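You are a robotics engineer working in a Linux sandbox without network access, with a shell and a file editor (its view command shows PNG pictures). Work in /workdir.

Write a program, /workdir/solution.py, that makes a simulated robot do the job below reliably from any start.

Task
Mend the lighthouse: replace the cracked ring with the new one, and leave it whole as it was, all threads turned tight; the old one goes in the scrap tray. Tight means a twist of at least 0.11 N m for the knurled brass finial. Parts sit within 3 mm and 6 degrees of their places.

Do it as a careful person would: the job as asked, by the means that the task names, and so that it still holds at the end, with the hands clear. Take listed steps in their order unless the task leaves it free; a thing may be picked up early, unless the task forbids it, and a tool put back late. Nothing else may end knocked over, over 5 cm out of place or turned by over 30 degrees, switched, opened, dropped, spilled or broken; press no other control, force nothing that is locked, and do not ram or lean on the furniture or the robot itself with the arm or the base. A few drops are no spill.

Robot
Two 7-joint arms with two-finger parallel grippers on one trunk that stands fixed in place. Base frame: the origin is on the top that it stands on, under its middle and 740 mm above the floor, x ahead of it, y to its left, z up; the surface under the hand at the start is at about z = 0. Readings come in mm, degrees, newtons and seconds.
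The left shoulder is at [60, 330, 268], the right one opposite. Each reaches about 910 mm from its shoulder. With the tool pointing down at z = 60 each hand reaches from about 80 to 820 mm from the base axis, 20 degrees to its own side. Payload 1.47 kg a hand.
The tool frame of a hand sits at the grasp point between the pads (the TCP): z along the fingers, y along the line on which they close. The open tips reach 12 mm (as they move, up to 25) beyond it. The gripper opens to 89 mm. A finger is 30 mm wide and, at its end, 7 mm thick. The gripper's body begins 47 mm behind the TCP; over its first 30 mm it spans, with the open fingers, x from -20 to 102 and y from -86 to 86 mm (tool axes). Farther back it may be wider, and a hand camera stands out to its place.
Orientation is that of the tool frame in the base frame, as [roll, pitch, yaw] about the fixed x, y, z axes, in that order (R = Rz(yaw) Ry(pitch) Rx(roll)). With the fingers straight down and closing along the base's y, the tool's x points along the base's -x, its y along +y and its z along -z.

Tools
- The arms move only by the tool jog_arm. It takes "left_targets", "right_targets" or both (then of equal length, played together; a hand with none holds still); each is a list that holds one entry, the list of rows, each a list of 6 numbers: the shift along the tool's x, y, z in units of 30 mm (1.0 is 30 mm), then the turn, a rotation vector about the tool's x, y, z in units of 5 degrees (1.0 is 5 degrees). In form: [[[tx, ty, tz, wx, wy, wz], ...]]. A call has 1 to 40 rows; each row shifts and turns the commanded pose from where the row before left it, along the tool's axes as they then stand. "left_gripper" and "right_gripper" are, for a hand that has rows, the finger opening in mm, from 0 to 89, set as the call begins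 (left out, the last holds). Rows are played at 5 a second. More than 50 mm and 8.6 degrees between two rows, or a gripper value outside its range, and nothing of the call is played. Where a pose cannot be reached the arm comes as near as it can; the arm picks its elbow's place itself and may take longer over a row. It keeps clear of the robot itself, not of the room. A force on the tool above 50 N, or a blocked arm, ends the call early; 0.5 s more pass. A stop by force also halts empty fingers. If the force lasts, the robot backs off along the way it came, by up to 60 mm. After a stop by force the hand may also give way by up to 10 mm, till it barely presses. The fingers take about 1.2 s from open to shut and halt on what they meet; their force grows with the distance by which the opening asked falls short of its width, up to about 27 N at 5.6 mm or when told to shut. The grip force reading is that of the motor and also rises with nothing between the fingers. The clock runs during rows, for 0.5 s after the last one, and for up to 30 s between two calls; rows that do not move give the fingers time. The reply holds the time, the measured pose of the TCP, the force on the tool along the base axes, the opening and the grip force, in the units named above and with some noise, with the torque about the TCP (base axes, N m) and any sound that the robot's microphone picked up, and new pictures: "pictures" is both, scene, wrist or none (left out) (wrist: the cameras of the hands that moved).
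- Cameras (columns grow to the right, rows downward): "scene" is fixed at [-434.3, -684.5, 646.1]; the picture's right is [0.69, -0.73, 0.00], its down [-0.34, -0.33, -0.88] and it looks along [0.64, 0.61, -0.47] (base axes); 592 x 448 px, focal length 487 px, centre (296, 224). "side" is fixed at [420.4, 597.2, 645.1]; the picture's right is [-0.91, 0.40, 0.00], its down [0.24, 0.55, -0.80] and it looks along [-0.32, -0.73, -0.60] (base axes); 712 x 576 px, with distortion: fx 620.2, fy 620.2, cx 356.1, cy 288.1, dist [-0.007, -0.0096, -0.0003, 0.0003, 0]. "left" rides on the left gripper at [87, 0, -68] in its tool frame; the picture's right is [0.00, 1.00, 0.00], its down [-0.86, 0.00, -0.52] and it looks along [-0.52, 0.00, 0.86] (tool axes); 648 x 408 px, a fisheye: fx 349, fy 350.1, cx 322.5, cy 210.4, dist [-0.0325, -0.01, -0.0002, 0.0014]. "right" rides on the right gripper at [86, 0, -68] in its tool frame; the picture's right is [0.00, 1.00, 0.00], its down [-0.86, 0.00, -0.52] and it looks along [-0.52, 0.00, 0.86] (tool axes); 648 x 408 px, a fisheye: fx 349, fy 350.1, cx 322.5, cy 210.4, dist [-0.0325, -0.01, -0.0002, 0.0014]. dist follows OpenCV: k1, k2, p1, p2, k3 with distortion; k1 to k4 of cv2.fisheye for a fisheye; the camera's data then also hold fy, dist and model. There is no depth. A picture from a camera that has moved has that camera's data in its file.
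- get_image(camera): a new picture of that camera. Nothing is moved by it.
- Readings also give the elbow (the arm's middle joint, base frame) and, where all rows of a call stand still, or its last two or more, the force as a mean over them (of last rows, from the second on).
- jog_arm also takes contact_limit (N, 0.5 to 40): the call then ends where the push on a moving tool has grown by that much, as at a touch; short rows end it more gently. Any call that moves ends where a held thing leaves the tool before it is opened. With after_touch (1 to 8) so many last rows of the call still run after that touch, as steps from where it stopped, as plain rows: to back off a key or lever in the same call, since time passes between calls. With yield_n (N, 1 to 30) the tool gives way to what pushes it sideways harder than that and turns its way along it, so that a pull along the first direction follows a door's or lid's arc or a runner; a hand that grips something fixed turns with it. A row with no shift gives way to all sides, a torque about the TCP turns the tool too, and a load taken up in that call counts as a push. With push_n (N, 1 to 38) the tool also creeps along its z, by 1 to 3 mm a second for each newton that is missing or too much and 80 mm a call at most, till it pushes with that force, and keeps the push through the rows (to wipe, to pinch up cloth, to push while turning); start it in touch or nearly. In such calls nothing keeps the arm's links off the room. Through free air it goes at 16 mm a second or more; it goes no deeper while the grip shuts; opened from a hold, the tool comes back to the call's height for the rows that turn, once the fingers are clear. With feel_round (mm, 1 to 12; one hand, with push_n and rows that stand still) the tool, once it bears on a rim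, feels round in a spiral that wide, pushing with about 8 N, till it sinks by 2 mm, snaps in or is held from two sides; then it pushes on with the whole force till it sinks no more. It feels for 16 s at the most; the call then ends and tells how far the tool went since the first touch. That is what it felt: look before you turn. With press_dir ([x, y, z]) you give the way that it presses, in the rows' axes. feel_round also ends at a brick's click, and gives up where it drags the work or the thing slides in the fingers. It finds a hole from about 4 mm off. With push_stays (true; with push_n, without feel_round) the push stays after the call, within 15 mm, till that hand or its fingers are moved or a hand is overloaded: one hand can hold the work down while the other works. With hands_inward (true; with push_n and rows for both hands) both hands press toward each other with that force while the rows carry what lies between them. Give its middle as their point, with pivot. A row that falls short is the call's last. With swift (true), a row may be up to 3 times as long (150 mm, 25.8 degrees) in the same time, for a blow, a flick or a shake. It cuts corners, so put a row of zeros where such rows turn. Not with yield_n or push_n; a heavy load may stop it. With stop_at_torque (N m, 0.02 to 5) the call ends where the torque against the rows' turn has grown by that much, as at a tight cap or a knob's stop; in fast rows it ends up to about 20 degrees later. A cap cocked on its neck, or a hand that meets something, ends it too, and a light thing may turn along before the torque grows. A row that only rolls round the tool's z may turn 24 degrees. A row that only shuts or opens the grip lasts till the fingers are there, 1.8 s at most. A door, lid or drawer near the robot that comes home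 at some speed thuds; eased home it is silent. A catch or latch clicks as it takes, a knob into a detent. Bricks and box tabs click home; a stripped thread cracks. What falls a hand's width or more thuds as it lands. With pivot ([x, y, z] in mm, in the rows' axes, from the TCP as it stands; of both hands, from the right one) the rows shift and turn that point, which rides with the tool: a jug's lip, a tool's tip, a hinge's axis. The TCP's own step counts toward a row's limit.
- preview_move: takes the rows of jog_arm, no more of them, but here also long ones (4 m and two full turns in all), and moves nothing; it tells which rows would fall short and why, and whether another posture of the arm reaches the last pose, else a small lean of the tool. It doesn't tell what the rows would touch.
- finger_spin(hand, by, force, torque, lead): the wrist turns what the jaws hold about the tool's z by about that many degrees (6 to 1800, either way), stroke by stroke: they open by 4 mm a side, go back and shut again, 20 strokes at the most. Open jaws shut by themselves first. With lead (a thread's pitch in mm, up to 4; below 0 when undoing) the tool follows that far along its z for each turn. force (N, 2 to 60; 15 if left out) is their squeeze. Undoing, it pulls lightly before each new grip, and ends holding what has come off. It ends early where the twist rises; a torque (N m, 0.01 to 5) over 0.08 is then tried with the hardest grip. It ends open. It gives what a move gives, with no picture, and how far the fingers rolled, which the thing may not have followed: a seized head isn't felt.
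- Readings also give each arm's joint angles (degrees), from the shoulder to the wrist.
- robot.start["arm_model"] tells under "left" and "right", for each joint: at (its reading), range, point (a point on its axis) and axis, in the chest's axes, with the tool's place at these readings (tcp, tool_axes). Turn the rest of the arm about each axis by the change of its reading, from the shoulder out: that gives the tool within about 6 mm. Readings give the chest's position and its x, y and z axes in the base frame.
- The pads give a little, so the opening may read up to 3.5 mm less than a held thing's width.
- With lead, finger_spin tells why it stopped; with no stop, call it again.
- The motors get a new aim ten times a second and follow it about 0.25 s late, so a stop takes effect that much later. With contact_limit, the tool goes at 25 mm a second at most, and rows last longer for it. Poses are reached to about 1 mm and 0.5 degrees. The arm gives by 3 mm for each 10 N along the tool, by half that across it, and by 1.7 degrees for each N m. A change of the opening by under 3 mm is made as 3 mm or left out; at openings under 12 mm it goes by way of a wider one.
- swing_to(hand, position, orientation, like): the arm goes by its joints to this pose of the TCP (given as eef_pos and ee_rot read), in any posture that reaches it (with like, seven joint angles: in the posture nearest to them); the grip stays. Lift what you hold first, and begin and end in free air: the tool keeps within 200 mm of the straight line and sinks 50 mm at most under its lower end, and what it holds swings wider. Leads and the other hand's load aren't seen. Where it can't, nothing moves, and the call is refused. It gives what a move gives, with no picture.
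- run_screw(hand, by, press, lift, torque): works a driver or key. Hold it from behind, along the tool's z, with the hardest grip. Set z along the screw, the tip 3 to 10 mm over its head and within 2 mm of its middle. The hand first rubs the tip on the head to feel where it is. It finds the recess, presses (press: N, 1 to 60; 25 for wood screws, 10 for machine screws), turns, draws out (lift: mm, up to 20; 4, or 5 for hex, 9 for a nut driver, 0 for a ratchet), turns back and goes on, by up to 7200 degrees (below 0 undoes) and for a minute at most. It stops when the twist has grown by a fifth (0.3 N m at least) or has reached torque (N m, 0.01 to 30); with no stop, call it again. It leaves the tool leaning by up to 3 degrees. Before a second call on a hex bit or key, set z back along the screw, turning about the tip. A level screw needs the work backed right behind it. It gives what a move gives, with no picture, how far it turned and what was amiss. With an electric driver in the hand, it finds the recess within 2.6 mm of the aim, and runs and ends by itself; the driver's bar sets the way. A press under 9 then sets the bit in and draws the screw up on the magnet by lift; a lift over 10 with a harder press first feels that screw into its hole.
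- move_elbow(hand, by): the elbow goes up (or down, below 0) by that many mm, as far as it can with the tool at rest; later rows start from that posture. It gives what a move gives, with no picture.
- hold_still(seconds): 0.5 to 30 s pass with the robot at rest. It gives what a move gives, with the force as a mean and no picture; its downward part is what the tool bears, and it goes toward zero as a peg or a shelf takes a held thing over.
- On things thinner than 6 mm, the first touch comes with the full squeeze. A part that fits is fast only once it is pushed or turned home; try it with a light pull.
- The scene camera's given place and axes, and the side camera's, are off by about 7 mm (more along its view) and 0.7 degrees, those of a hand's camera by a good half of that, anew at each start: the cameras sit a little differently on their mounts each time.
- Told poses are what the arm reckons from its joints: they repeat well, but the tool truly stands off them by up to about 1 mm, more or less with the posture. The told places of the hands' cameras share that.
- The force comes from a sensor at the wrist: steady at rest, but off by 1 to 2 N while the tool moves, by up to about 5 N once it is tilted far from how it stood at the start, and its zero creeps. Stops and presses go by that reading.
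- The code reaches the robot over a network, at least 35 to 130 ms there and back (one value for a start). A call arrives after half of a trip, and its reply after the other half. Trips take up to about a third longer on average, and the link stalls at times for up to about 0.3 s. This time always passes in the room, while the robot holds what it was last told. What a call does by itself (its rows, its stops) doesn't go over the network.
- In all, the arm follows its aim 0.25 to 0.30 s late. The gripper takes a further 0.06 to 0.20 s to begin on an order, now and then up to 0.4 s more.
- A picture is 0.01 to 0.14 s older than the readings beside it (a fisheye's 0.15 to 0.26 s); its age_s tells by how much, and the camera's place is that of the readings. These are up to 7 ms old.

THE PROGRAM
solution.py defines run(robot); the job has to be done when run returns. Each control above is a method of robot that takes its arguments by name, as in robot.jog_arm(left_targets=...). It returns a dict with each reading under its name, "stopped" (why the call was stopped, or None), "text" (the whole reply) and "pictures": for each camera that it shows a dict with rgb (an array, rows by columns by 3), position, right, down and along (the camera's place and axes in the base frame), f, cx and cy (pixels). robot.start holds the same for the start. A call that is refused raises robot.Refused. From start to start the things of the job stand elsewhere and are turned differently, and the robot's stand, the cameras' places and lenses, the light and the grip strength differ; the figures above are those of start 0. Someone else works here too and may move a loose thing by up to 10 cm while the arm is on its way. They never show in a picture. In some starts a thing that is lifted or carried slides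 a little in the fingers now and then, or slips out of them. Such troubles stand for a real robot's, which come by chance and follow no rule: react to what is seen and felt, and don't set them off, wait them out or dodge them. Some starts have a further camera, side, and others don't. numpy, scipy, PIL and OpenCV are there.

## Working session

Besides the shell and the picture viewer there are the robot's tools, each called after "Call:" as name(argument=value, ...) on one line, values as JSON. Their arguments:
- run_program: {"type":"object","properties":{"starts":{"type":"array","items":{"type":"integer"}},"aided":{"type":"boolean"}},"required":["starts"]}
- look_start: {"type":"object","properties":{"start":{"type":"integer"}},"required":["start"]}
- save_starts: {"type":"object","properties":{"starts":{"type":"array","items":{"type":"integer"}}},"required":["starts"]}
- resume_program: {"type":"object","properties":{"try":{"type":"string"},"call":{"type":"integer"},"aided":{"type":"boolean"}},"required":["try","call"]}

Start 0 reads:
t: 0.0
left_eef_pos: [315.6, -54.7, 381.8]
left_ee_rot: [179.9, 0.0, 179.8]
left_contact_force: [0.0, -0.1, 0.0]
left_ft_torque: [0.01, -0.01, 0.0]
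left_opening: 88.8
left_finger_force: 0.1
left_joint angles: [51.1, -2.3, 5.2, 94.2, 0.2, 88.1, -123.9]
left_elbow: [82.0, 294.9, 563.1]
right_eef_pos: [358.4, -407.1, 317.3]
right_ee_rot: [180.0, 0.1, -180.0]
right_contact_force: [0.0, 0.0, 0.0]
right_ft_torque: [-0.01, 0.0, 0.0]
right_opening: 88.8
right_finger_force: 0.0
right_joint angles: [-51.8, -38.9, 26.6, 132.0, 16.5, 84.0, 147.8]
right_elbow: [-12.9, -200.0, 526.1]
chest position: [-0.1, -0.1, 267.7]
chest axes: [[1.0, 0.0, 0.0], [0.0, 1.0, 0.0], [0.0, 0.0, 1.0]]
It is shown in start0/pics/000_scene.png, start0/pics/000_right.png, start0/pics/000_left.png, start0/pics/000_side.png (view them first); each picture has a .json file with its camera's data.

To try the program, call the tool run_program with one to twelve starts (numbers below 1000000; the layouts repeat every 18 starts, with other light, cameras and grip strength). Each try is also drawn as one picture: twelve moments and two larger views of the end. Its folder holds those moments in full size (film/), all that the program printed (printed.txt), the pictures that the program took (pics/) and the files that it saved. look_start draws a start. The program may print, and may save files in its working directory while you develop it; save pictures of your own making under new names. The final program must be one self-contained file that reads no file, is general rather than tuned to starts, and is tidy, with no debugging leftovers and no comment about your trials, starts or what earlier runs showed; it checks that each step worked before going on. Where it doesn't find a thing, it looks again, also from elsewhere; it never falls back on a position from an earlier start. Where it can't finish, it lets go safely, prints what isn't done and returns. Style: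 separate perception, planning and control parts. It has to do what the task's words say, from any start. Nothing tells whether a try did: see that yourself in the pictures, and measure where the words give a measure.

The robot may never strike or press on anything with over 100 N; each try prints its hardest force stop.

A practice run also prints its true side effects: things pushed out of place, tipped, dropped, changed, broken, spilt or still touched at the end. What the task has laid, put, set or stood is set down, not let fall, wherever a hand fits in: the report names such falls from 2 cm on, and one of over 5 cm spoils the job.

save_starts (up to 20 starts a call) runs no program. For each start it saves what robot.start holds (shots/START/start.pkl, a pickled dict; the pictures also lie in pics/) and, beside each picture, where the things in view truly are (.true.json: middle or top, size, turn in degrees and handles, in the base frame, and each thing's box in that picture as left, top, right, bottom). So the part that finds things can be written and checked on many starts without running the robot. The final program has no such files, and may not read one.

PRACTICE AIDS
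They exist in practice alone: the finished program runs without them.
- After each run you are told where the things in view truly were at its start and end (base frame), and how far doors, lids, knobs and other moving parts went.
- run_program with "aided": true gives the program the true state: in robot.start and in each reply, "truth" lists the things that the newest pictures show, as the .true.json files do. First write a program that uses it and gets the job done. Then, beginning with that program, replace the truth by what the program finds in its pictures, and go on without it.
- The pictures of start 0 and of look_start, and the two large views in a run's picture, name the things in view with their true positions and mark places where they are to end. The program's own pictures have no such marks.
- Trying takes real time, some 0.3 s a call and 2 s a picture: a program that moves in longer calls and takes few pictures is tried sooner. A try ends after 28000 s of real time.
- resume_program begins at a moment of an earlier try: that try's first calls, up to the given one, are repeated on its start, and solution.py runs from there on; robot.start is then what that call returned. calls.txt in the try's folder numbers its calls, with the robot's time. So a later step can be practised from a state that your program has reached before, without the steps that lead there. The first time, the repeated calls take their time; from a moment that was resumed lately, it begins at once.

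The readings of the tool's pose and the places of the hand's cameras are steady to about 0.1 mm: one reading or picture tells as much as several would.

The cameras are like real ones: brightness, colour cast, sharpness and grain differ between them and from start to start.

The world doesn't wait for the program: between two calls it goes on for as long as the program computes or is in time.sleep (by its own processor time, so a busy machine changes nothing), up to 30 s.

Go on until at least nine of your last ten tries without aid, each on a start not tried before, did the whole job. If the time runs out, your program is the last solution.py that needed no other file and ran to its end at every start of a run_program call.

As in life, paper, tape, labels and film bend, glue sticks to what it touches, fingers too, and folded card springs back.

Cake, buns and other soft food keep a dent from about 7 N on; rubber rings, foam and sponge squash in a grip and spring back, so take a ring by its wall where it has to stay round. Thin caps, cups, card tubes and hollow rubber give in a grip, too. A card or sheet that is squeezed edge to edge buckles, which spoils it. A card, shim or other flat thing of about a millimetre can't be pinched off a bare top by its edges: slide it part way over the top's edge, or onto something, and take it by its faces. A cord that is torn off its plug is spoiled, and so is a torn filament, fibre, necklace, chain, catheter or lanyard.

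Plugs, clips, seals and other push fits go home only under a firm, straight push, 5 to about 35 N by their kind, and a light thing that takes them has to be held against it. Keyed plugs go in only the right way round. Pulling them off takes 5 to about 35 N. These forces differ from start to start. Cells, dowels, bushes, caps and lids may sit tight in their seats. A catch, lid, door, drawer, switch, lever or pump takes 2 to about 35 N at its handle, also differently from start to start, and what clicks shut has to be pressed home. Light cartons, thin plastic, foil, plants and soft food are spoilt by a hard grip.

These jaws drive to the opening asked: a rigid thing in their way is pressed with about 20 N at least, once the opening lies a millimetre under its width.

```bash
cd /workdir; ls -laR . | head -50; cat start0/pics/*.json; nproc; free -g; python3 -c "import cv2, scipy, numpy, sys; print(cv2.__version__, scipy.__version__, numpy.__version__, sys.version)"
```

```text
.:
total 16
drwxr-xr-x  4 agent agent 4096 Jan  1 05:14 .
drwxr-xr-x 22 root  root  4096 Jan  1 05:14 ..
drwxr-xr-x  2 agent agent 4096 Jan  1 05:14 pics
drwxr-xr-x  3 agent agent 4096 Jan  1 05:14 start0

./pics:
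total 8
drwxr-xr-x 2 agent agent 4096 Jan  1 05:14 .
drwxr-xr-x 4 agent agent 4096 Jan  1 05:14 ..

./start0:
total 12
drwxr-xr-x 3 agent agent 4096 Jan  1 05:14 .
drwxr-xr-x 4 agent agent 4096 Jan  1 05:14 ..
drwxr-xr-x 2 agent agent 4096 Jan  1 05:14 pics

./start0/pics:
total 1620
drwxr-xr-x 2 agent agent   4096 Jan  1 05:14 .
drwxr-xr-x 3 agent agent   4096 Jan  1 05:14 ..
-rw-r--r-- 1 agent agent    267 Jan  1  1970 000_left.json
-rw-r--r-- 1 agent agent 286306 Jan  1  1970 000_left.png
-rw-r--r-- 1 agent agent    269 Jan  1  1970 000_right.json
-rw-r--r-- 1 agent agent 409175 Jan  1  1970 000_right.png
-rw-r--r-- 1 agent agent    194 Jan  1  1970 000_scene.json
-rw-r--r-- 1 agent agent 385704 Jan  1  1970 000_scene.png
-rw-r--r-- 1 agent agent    272 Jan  1  1970 000_side.json
-rw-r--r-- 1 agent agent 547246 Jan  1  1970 000_side.png
{"position": [228.3, -54.7, 450.2], "right": [0.0033, 1.0, 0.0013], "down": [0.856, -0.0035, 0.5169], "along": [0.5169, -0.0007, -0.856], "f": 349.0, "cx": 322.5, "cy": 210.4, "fy": 350.1, "dist": [-0.0325, -0.01, -0.0002, 0.0014], "model": "fisheye", "age_s": 0.219}{"position": [271.2, -406.9, 385.4], "right": [0.0008, 1.0, 0.0008], "down": [0.8554, -0.0011, 0.5181], "along": [0.5181, 0.0002, -0.8554], "f": 349.0, "cx": 322.5, "cy": 210.4, "fy": 350.1, "dist": [-0.0325, -0.01, -0.0002, 0.0014], "model": "fisheye", "age_s": 0.204}{"position": [-434.3, -684.5, 646.1], "right": [0.6873, -0.7264, 0.0], "down": [-0.3437, -0.3252, -0.881], "along": [0.64, 0.6055, -0.4731], "f": 486.7, "cx": 296.0, "cy": 224.0, "age_s": 0.089}{"position": [420.4, 597.2, 645.1], "right": [-0.9144, 0.4049, 0.0], "down": [0.2422, 0.547, -0.8013], "along": [-0.3245, -0.7327, -0.5982], "f": 620.2, "cx": 356.1, "cy": 288.1, "fy": 620.2, "dist": [-0.007, -0.0096, -0.0003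, 0.0003, 0], "model": "radial", "age_s": 0.07}2
               total        used        free      shared  buff/cache   available
Mem:               3           0           3           0           0           3
Swap:              0           0           0
4.12.0 1.16.1 2.3.5 3.13.15 (main, Aug  5 2026, 12:25:43) [GCC 15.3.0]
```

View /workdir/start0/pics/000_scene.png

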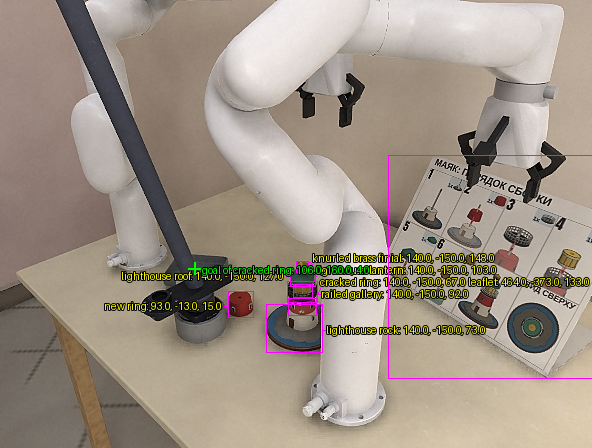

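View /workdir/start0/pics/000_side.png

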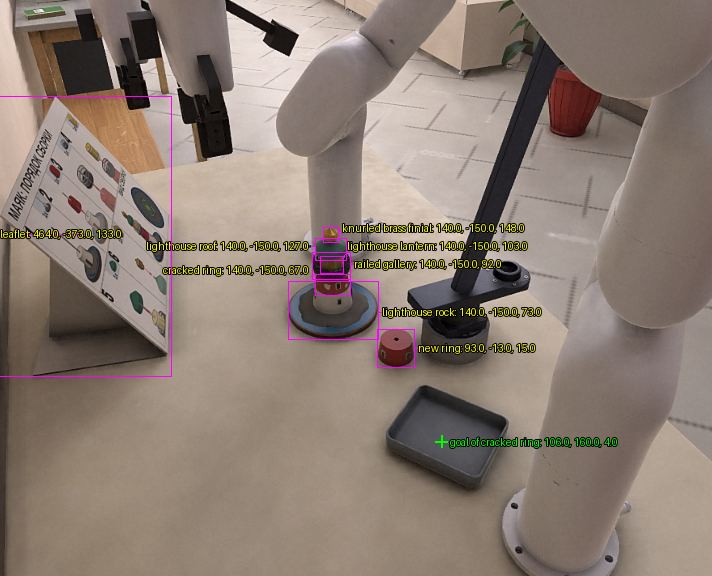

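View /workdir/start0/pics/000_left.png

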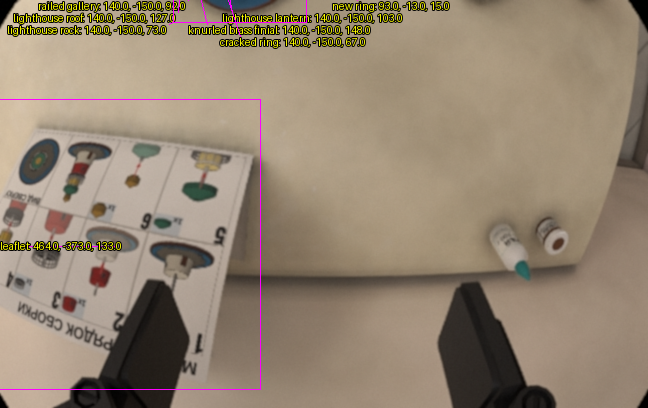

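View /workdir/start0/pics/000_right.png

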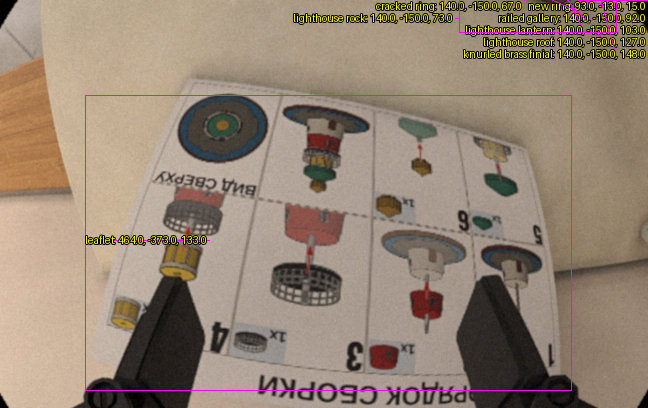

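Call:
save_starts(starts=[0,1,2,3,4,5,6,7,8,9,10,11,12,13,14,15,16,17])

```text
shots/0: start.pkl, pics/000_scene.true.json, pics/000_right.true.json, pics/000_left.true.json, pics/000_side.true.json
shots/1: start.pkl, pics/000_scene.true.json, pics/000_right.true.json, pics/000_left.true.json, pics/000_side.true.json
shots/2: start.pkl, pics/000_scene.true.json, pics/000_right.true.json, pics/000_left.true.json, pics/000_side.true.json
shots/3: start.pkl, pics/000_scene.true.json, pics/000_right.true.json, pics/000_left.true.json, pics/000_side.true.json
shots/4: start.pkl, pics/000_scene.true.json, pics/000_right.true.json, pics/000_left.true.json, pics/000_side.true.json
shots/5: start.pkl, pics/000_scene.true.json, pics/000_right.true.json, pics/000_left.true.json, pics/000_side.true.json
shots/6: start.pkl, pics/000_scene.true.json, pics/000_right.true.json, pics/000_left.true.json, pics/000_side.true.json
shots/7: start.pkl, pics/000_scene.true.json, pics/000_right.true.json, pics/000_left.true.json, pics/000_side.true.json
shots/8: start.pkl, pics/000_scene.true.json, pics/000_right.true.json, pics/000_left.true.json, pics/000_side.true.json
shots/9: start.pkl, pics/000_scene.true.json, pics/000_right.true.json, pics/000_left.true.json, pics/000_side.true.json
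shots/10: start.pkl, pics/000_scene.true.json, pics/000_right.true.json, pics/000_left.true.json, pics/000_side.true.json
shots/11: start.pkl, pics/000_scene.true.json, pics/000_right.true.json, pics/000_left.true.json, pics/000_side.true.json
shots/12: start.pkl, pics/000_scene.true.json, pics/000_right.true.json, pics/000_left.true.json, pics/000_side.true.json
shots/13: start.pkl, pics/000_scene.true.json, pics/000_right.true.json, pics/000_left.true.json, pics/000_side.true.json
shots/14: start.pkl, pics/000_scene.true.json, pics/000_right.true.json, pics/000_left.true.json, pics/000_side.true.json
shots/15: start.pkl, pics/000_scene.true.json, pics/000_right.true.json, pics/000_left.true.json, pics/000_side.true.json
shots/16: start.pkl, pics/000_scene.true.json, pics/000_right.true.json, pics/000_left.true.json, pics/000_side.true.json
shots/17: start.pkl, pics/000_scene.true.json, pics/000_right.true.json, pics/000_left.true.json, pics/000_side.true.json
```

```bash
cd /workdir; ls -R shots/0 shots/1; for f in shots/0/pics/*.true.json; do echo $f; cat $f; echo; done; python3 -c "
import pickle
d=pickle.load(open('shots/0/start.pkl','rb'))
for k,v in d.items():
    if k=='pictures':
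        for c,p in v.items(): print(c,{a:(b if a!='rgb' else b.shape) for a,b in p.items()})
    else: print(k,repr(v))
"
```

```text
shots/0:
pics
start.pkl

shots/0/pics:
000_left.json
000_left.png
000_left.true.json
000_right.json
000_right.png
000_right.true.json
000_scene.json
000_scene.png
000_scene.true.json
000_side.json
000_side.png
000_side.true.json

shots/1:
pics
start.pkl

shots/1/pics:
000_left.json
000_left.png
000_left.true.json
000_right.json
000_right.png
000_right.true.json
000_scene.json
000_scene.png
000_scene.true.json
000_side.json
000_side.png
000_side.true.json
shots/0/pics/000_left.true.json
{"time_s": 0.0, "things": [{"name": "new ring", "centre": [93.0, -13.0, 15.0], "size": [55.0, 55.0, 30.0], "yaw": -164.0, "tilt": 0, "foot_top_z": [0.0, 30.0], "box": [332, -100, 383, -57]}, {"name": "railed gallery", "centre": [140.0, -150.0, 92.0], "size": [58.0, 58.0, 20.0], "yaw": -90.0, "tilt": 0, "foot_top_z": [82.0, 102.0], "box": [192, -84, 259, -23]}, {"name": "lighthouse lantern", "centre": [140.0, -150.0, 103.0], "size": [35.0, 35.0, 28.0], "yaw": -90.0, "tilt": 0, "foot_top_z": [89.0, 117.0], "box": [222, -59, 243, -38]}, {"name": "lighthouse roof", "centre": [140.0, -150.0, 127.0], "size": [48.0, 48.0, 20.0], "yaw": -90.0, "tilt": 0, "foot_top_z": [117.0, 137.0], "box": [182, -87, 248, -31]}, {"name": "knurled brass finial", "centre": [140.0, -150.0, 148.0], "size": [23.0, 23.0, 22.0], "yaw": -90.0, "tilt": 0, "foot_top_z": [137.0, 159.0], "box": [188, -80, 226, -49]}, {"name": "cracked ring", "centre": [140.0, -150.0, 67.0], "size": [55.0, 55.0, 30.0], "yaw": -90.0, "tilt": 0, "foot_top_z": [52.0, 82.0], "box": [220, -64, 260, -24]}, {"name": "mayak scrap", "top": [106.0, 160.0, 4.0], "size": [124.0, 104.0], "yaw": -55.0}, {"name": "leaflet",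 "centre": [464.0, -373.0, 133.0], "size": [420.0, 193.0, 265.0], "yaw": -101.0, "tilt": 0, "foot_top_z": [0.0, 265.0], "box": [-30, 99, 260, 389]}, {"name": "lighthouse rock", "centre": [140.0, -150.0, 73.0], "size": [148.0, 148.0, 146.0], "yaw": -90.0, "tilt": 0, "foot_top_z": [0.0, 146.0], "box": [173, -96, 306, 22]}]}
shots/0/pics/000_right.true.json
{"time_s": 0.0, "things": [{"name": "new ring", "centre": [93.0, -13.0, 15.0], "size": [55.0, 55.0, 30.0], "yaw": -164.0, "tilt": 0, "foot_top_z": [0.0, 30.0], "box": [578, -81, 653, 0]}, {"name": "railed gallery", "centre": [140.0, -150.0, 92.0], "size": [58.0, 58.0, 20.0], "yaw": -90.0, "tilt": 0, "foot_top_z": [82.0, 102.0], "box": [533, -107, 625, -9]}, {"name": "lighthouse lantern", "centre": [140.0, -150.0, 103.0], "size": [35.0, 35.0, 28.0], "yaw": -90.0, "tilt": 0, "foot_top_z": [89.0, 117.0], "box": [554, -88, 606, -30]}, {"name": "lighthouse roof", "centre": [140.0, -150.0, 127.0], "size": [48.0, 48.0, 20.0], "yaw": -90.0, "tilt": 0, "foot_top_z": [117.0, 137.0], "box": [557, -104, 643, -11]}, {"name": "knurled brass finial", "centre": [140.0, -150.0, 148.0], "size": [23.0, 23.0, 22.0], "yaw": -90.0, "tilt": 0, "foot_top_z": [137.0, 159.0], "box": [591, -86, 637, -34]}, {"name": "cracked ring", "centre": [140.0, -150.0, 67.0], "size": [55.0, 55.0, 30.0], "yaw": -90.0, "tilt": 0, "foot_top_z": [52.0, 82.0], "box": [528, -91, 589, -22]}, {"name": "mayak scrap", "top": [106.0, 160.0, 4.0], "size": [124.0, 104.0], "yaw": -55.0}, {"name": "leaflet", "centre": [464.0, -373.0, 133.0], "size": [420.0, 193.0, 265.0], "yaw": -101.0, "tilt": 0, "foot_top_z": [0.0, 265.0], "box": [85, 95, 571, 390]}, {"name": "lighthouse rock", "centre": [140.0, -150.0, 73.0], "size": [148.0, 148.0, 146.0], "yaw": -90.0, "tilt": 0, "foot_top_z":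 [0.0, 146.0], "box": [459, -126, 616, 32]}]}
shots/0/pics/000_scene.true.json
{"time_s": 0.0, "things": [{"name": "new ring", "centre": [93.0, -13.0, 15.0], "size": [55.0, 55.0, 30.0], "yaw": -164.0, "tilt": 0, "foot_top_z": [0.0, 30.0], "box": [228, 291, 253, 317]}, {"name": "railed gallery", "centre": [140.0, -150.0, 92.0], "size": [58.0, 58.0, 20.0], "yaw": -90.0, "tilt": 0, "foot_top_z": [82.0, 102.0], "box": [287, 281, 317, 302]}, {"name": "lighthouse lantern", "centre": [140.0, -150.0, 103.0], "size": [35.0, 35.0, 28.0], "yaw": -90.0, "tilt": 0, "foot_top_z": [89.0, 117.0], "box": [293, 284, 312, 297]}, {"name": "lighthouse roof", "centre": [140.0, -150.0, 127.0], "size": [48.0, 48.0, 20.0], "yaw": -90.0, "tilt": 0, "foot_top_z": [117.0, 137.0], "box": [290, 269, 315, 286]}, {"name": "knurled brass finial", "centre": [140.0, -150.0, 148.0], "size": [23.0, 23.0, 22.0], "yaw": -90.0, "tilt": 0, "foot_top_z": [137.0, 159.0], "box": [296, 261, 308, 272]}, {"name": "cracked ring", "centre": [140.0, -150.0, 67.0], "size": [55.0, 55.0, 30.0], "yaw": -90.0, "tilt": 0, "foot_top_z": [52.0, 82.0], "box": [288, 298, 316, 315]}, {"name": "mayak scrap", "top": [106.0, 160.0, 4.0], "size": [124.0, 104.0], "yaw": -55.0}, {"name": "leaflet", "centre": [464.0, -373.0, 133.0], "size": [420.0, 193.0, 265.0], "yaw": -101.0, "tilt": 0, "foot_top_z": [0.0, 265.0], "box": [388, 155, 592, 378]}, {"name": "lighthouse rock", "centre": [140.0, -150.0, 73.0], "size": [148.0, 148.0, 146.0], "yaw": -90.0, "tilt": 0, "foot_top_z": [0.0, 146.0], "box": [266, 304, 322, 352]}]}
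shots/0/pics/000_side.true.json
{"time_s": 0.0, "things": [{"name": "new ring", "centre": [93.0, -13.0, 15.0], "size": [55.0, 55.0, 30.0], "yaw": -164.0, "tilt": 0, "foot_top_z": [0.0, 30.0], "box": [377, 329, 414, 367]}, {"name": "railed gallery", "centre": [140.0, -150.0, 92.0], "size": [58.0, 58.0, 20.0], "yaw": -90.0, "tilt": 0, "foot_top_z": [82.0, 102.0], "box": [312, 252, 350, 279]}, {"name": "lighthouse lantern", "centre": [140.0, -150.0, 103.0], "size": [35.0, 35.0, 28.0], "yaw": -90.0, "tilt": 0, "foot_top_z": [89.0, 117.0], "box": [320, 256, 343, 273]}, {"name": "lighthouse roof", "centre": [140.0, -150.0, 127.0], "size": [48.0, 48.0, 20.0], "yaw": -90.0, "tilt": 0, "foot_top_z": [117.0, 137.0], "box": [315, 238, 346, 260]}, {"name": "knurled brass finial", "centre": [140.0, -150.0, 148.0], "size": [23.0, 23.0, 22.0], "yaw": -90.0, "tilt": 0, "foot_top_z": [137.0, 159.0], "box": [323, 227, 338, 242]}, {"name": "cracked ring", "centre": [140.0, -150.0, 67.0], "size": [55.0, 55.0, 30.0], "yaw": -90.0, "tilt": 0, "foot_top_z": [52.0, 82.0], "box": [315, 274, 350, 295]}, {"name": "mayak scrap", "top": [106.0, 160.0, 4.0], "size": [124.0, 104.0], "yaw": -55.0}, {"name": "leaflet", "centre": [464.0, -373.0, 133.0], "size": [420.0, 193.0, 265.0], "yaw": -101.0, "tilt": 0, "foot_top_z": [0.0, 265.0], "box": [-1, 96, 171, 376]}, {"name": "lighthouse rock", "centre": [140.0, -150.0, 73.0], "size": [148.0, 148.0, 146.0], "yaw": -90.0, "tilt": 0, "foot_top_z": [0.0, 146.0], "box": [288, 281, 378, 339]}]}
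stopped None
text 't: 0.0\nleft_eef_pos: [315.6, -54.7, 381.8]\nleft_ee_rot: [179.9, 0.0, 179.8]\nleft_contact_force: [0.0, -0.1, 0.0]\nleft_ft_torque: [0.01, -0.01, 0.0]\nleft_opening: 88.8\nleft_finger_force: 0.1\nleft_joint angles: [51.1, -2.3, 5.2, 94.2, 0.2, 88.1, -123.9]\nleft_elbow: [82.0, 294.9, 563.1]\nright_eef_pos: [358.4, -407.1, 317.3]\nright_ee_rot: [180.0, 0.1, -180.0]\nright_contact_force: [0.0, 0.0, 0.0]\nright_ft_torque: [-0.01, 0.0, 0.0]\nright_opening: 88.8\nright_finger_force: 0.0\nright_joint angles: [-51.8, -38.9, 26.6, 132.0, 16.5, 84.0, 147.8]\nright_elbow: [-12.9, -200.0, 526.1]\nchest position: [-0.1, -0.1, 267.7]\nchest axes: [[1.0, 0.0, 0.0], [0.0, 1.0, 0.0], [0.0, 0.0, 1.0]]'
t 0.0
left_eef_pos [315.6, -54.7, 381.8]
left_ee_rot [179.9, 0.0, 179.8]
left_contact_force [0.0, -0.1, 0.0]
left_ft_torque [0.01, -0.01, 0.0]
left_opening 88.8
left_finger_force 0.1
left_joint angles [51.1, -2.3, 5.2, 94.2, 0.2, 88.1, -123.9]
left_elbow [82.0, 294.9, 563.1]
right_eef_pos [358.4, -407.1, 317.3]
right_ee_rot [180.0, 0.1, -180.0]
right_contact_force [0.0, 0.0, 0.0]
right_ft_torque [-0.01, 0.0, 0.0]
right_opening 88.8
right_finger_force 0.0
right_joint angles [-51.8, -38.9, 26.6, 132.0, 16.5, 84.0, 147.8]
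right_elbow [-12.9, -200.0, 526.1]
chest position [-0.1, -0.1, 267.7]
chest axes [[1.0, 0.0, 0.0], [0.0, 1.0, 0.0], [0.0, 0.0, 1.0]]
scene {'position': array([-434.3, -684.5,  646.1]), 'right': array([ 0.6873, -0.7264,  0.    ]), 'down': array([-0.3437, -0.3252, -0.881 ]), 'along': array([ 0.64  ,  0.6055, -0.4731]), 'f': 486.7, 'cx': 296.0, 'cy': 224.0, 'age_s': 0.089, 'rgb': (448, 592, 3)}
right {'position': array([ 271.2, -406.9,  385.4]), 'right': array([8.e-04, 1.e+00, 8.e-04]), 'down': array([ 0.8554, -0.0011,  0.5181]), 'along': array([ 5.181e-01,  2.000e-04, -8.554e-01]), 'f': 349.0, 'cx': 322.5, 'cy': 210.4, 'fy': 350.1, 'dist': array([-0.0325, -0.01  , -0.0002,  0.0014]), 'model': 'fisheye', 'age_s': 0.204, 'rgb': (408, 648, 3)}
left {'position': array([228.3, -54.7, 450.2]), 'right': array([0.0033, 1.    , 0.0013]), 'down': array([ 0.856 , -0.0035,  0.5169]), 'along': array([ 5.169e-01, -7.000e-04, -8.560e-01]), 'f': 349.0, 'cx': 322.5, 'cy': 210.4, 'fy': 350.1, 'dist': array([-0.0325, -0.01  , -0.0002,  0.0014]), 'model': 'fisheye', 'age_s': 0.219, 'rgb': (408, 648, 3)}
side {'position': array([420.4, 597.2, 645.1]), 'right': array([-0.9144,  0.4049,  0.    ]), 'down': array([ 0.2422,  0.547 , -0.8013]), 'along': array([-0.3245, -0.7327, -0.5982]), 'f': 620.2, 'cx': 356.1, 'cy': 288.1, 'fy': 620.2, 'dist': array([-0.007 , -0.0096, -0.0003,  0.0003,  0.    ]), 'model': 'radial', 'age_s': 0.07, 'rgb': (576, 712, 3)}
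arm_model {'left': {'at': [51.06, -2.3, 5.22, 94.21, 0.16, 88.1, -123.94], 'range': [[-175.0, 175.0], [-116.0, 118.0], [-175.0, 175.0], [-3.0, 181.0], [-175.0, 175.0], [-95.0, 178.0], [-175.0, 175.0]], 'point': [[60.0, 330.0, 0.0], [60.0, 330.0, 0.0], [52.6, 339.1, 292.8], [81.7, 295.5, 294.9], [273.1, 8.5, 360.8], [273.1, 8.5, 360.8], [315.3, -54.6, 263.8]], 'axis': [[0.0, 0.0, -1.0], [0.7778, 0.6286, 0.0], [0.0252, -0.0311, -0.9992], [0.8317, 0.5553, 0.0036], [-0.5551, 0.8311, 0.0337], [0.8316, 0.5554, 0.0009], [-0.0005, -0.0009, 1.0]], 'slides': [False, False, False, False, False, False, False], 'tcp': [315.4, -54.5, 114.0], 'tool_axes': [[-1.0, 0.0035, -0.0005], [0.0035, 1.0, 0.0009], [0.0005, 0.0009, -1.0]]}, 'right': {'at': [-51.79, -38.87, 26.63, 131.97, 16.51, 83.98, 147.82], 'range': [[-175.0, 175.0], [-116.0, 118.0], [-175.0, 175.0], [-3.0, 181.0], [-175.0, 175.0], [-95.0, 178.0], [-175.0, 175.0]], 'point': [[60.0, -330.0, 0.0], [60.0, -330.0, 0.0], [-53.7, -185.5, 228.2], [-12.6, -199.7, 257.6], [293.8, -366.8, 296.1], [293.8, -366.8, 296.1], [358.3, -407.3, 199.2]], 'axis': [[0.0, 0.0, 1.0], [0.7858, 0.6185, 0.0], [-0.3881, 0.4931, 0.7786], [0.4865, 0.8271, -0.2813], [0.8415, -0.5302, -0.1036], [0.5332, 0.846, 0.0013], [0.0018, 0.0004, -1.0]], 'slides': [False, False, False, False, False, False, False], 'tcp': [358.5, -407.2, 49.4], 'tool_axes': [[-1.0, 0.0008, -0.0018], [0.0008, 1.0, 0.0004], [0.0018, 0.0004, -1.0]]}}
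```

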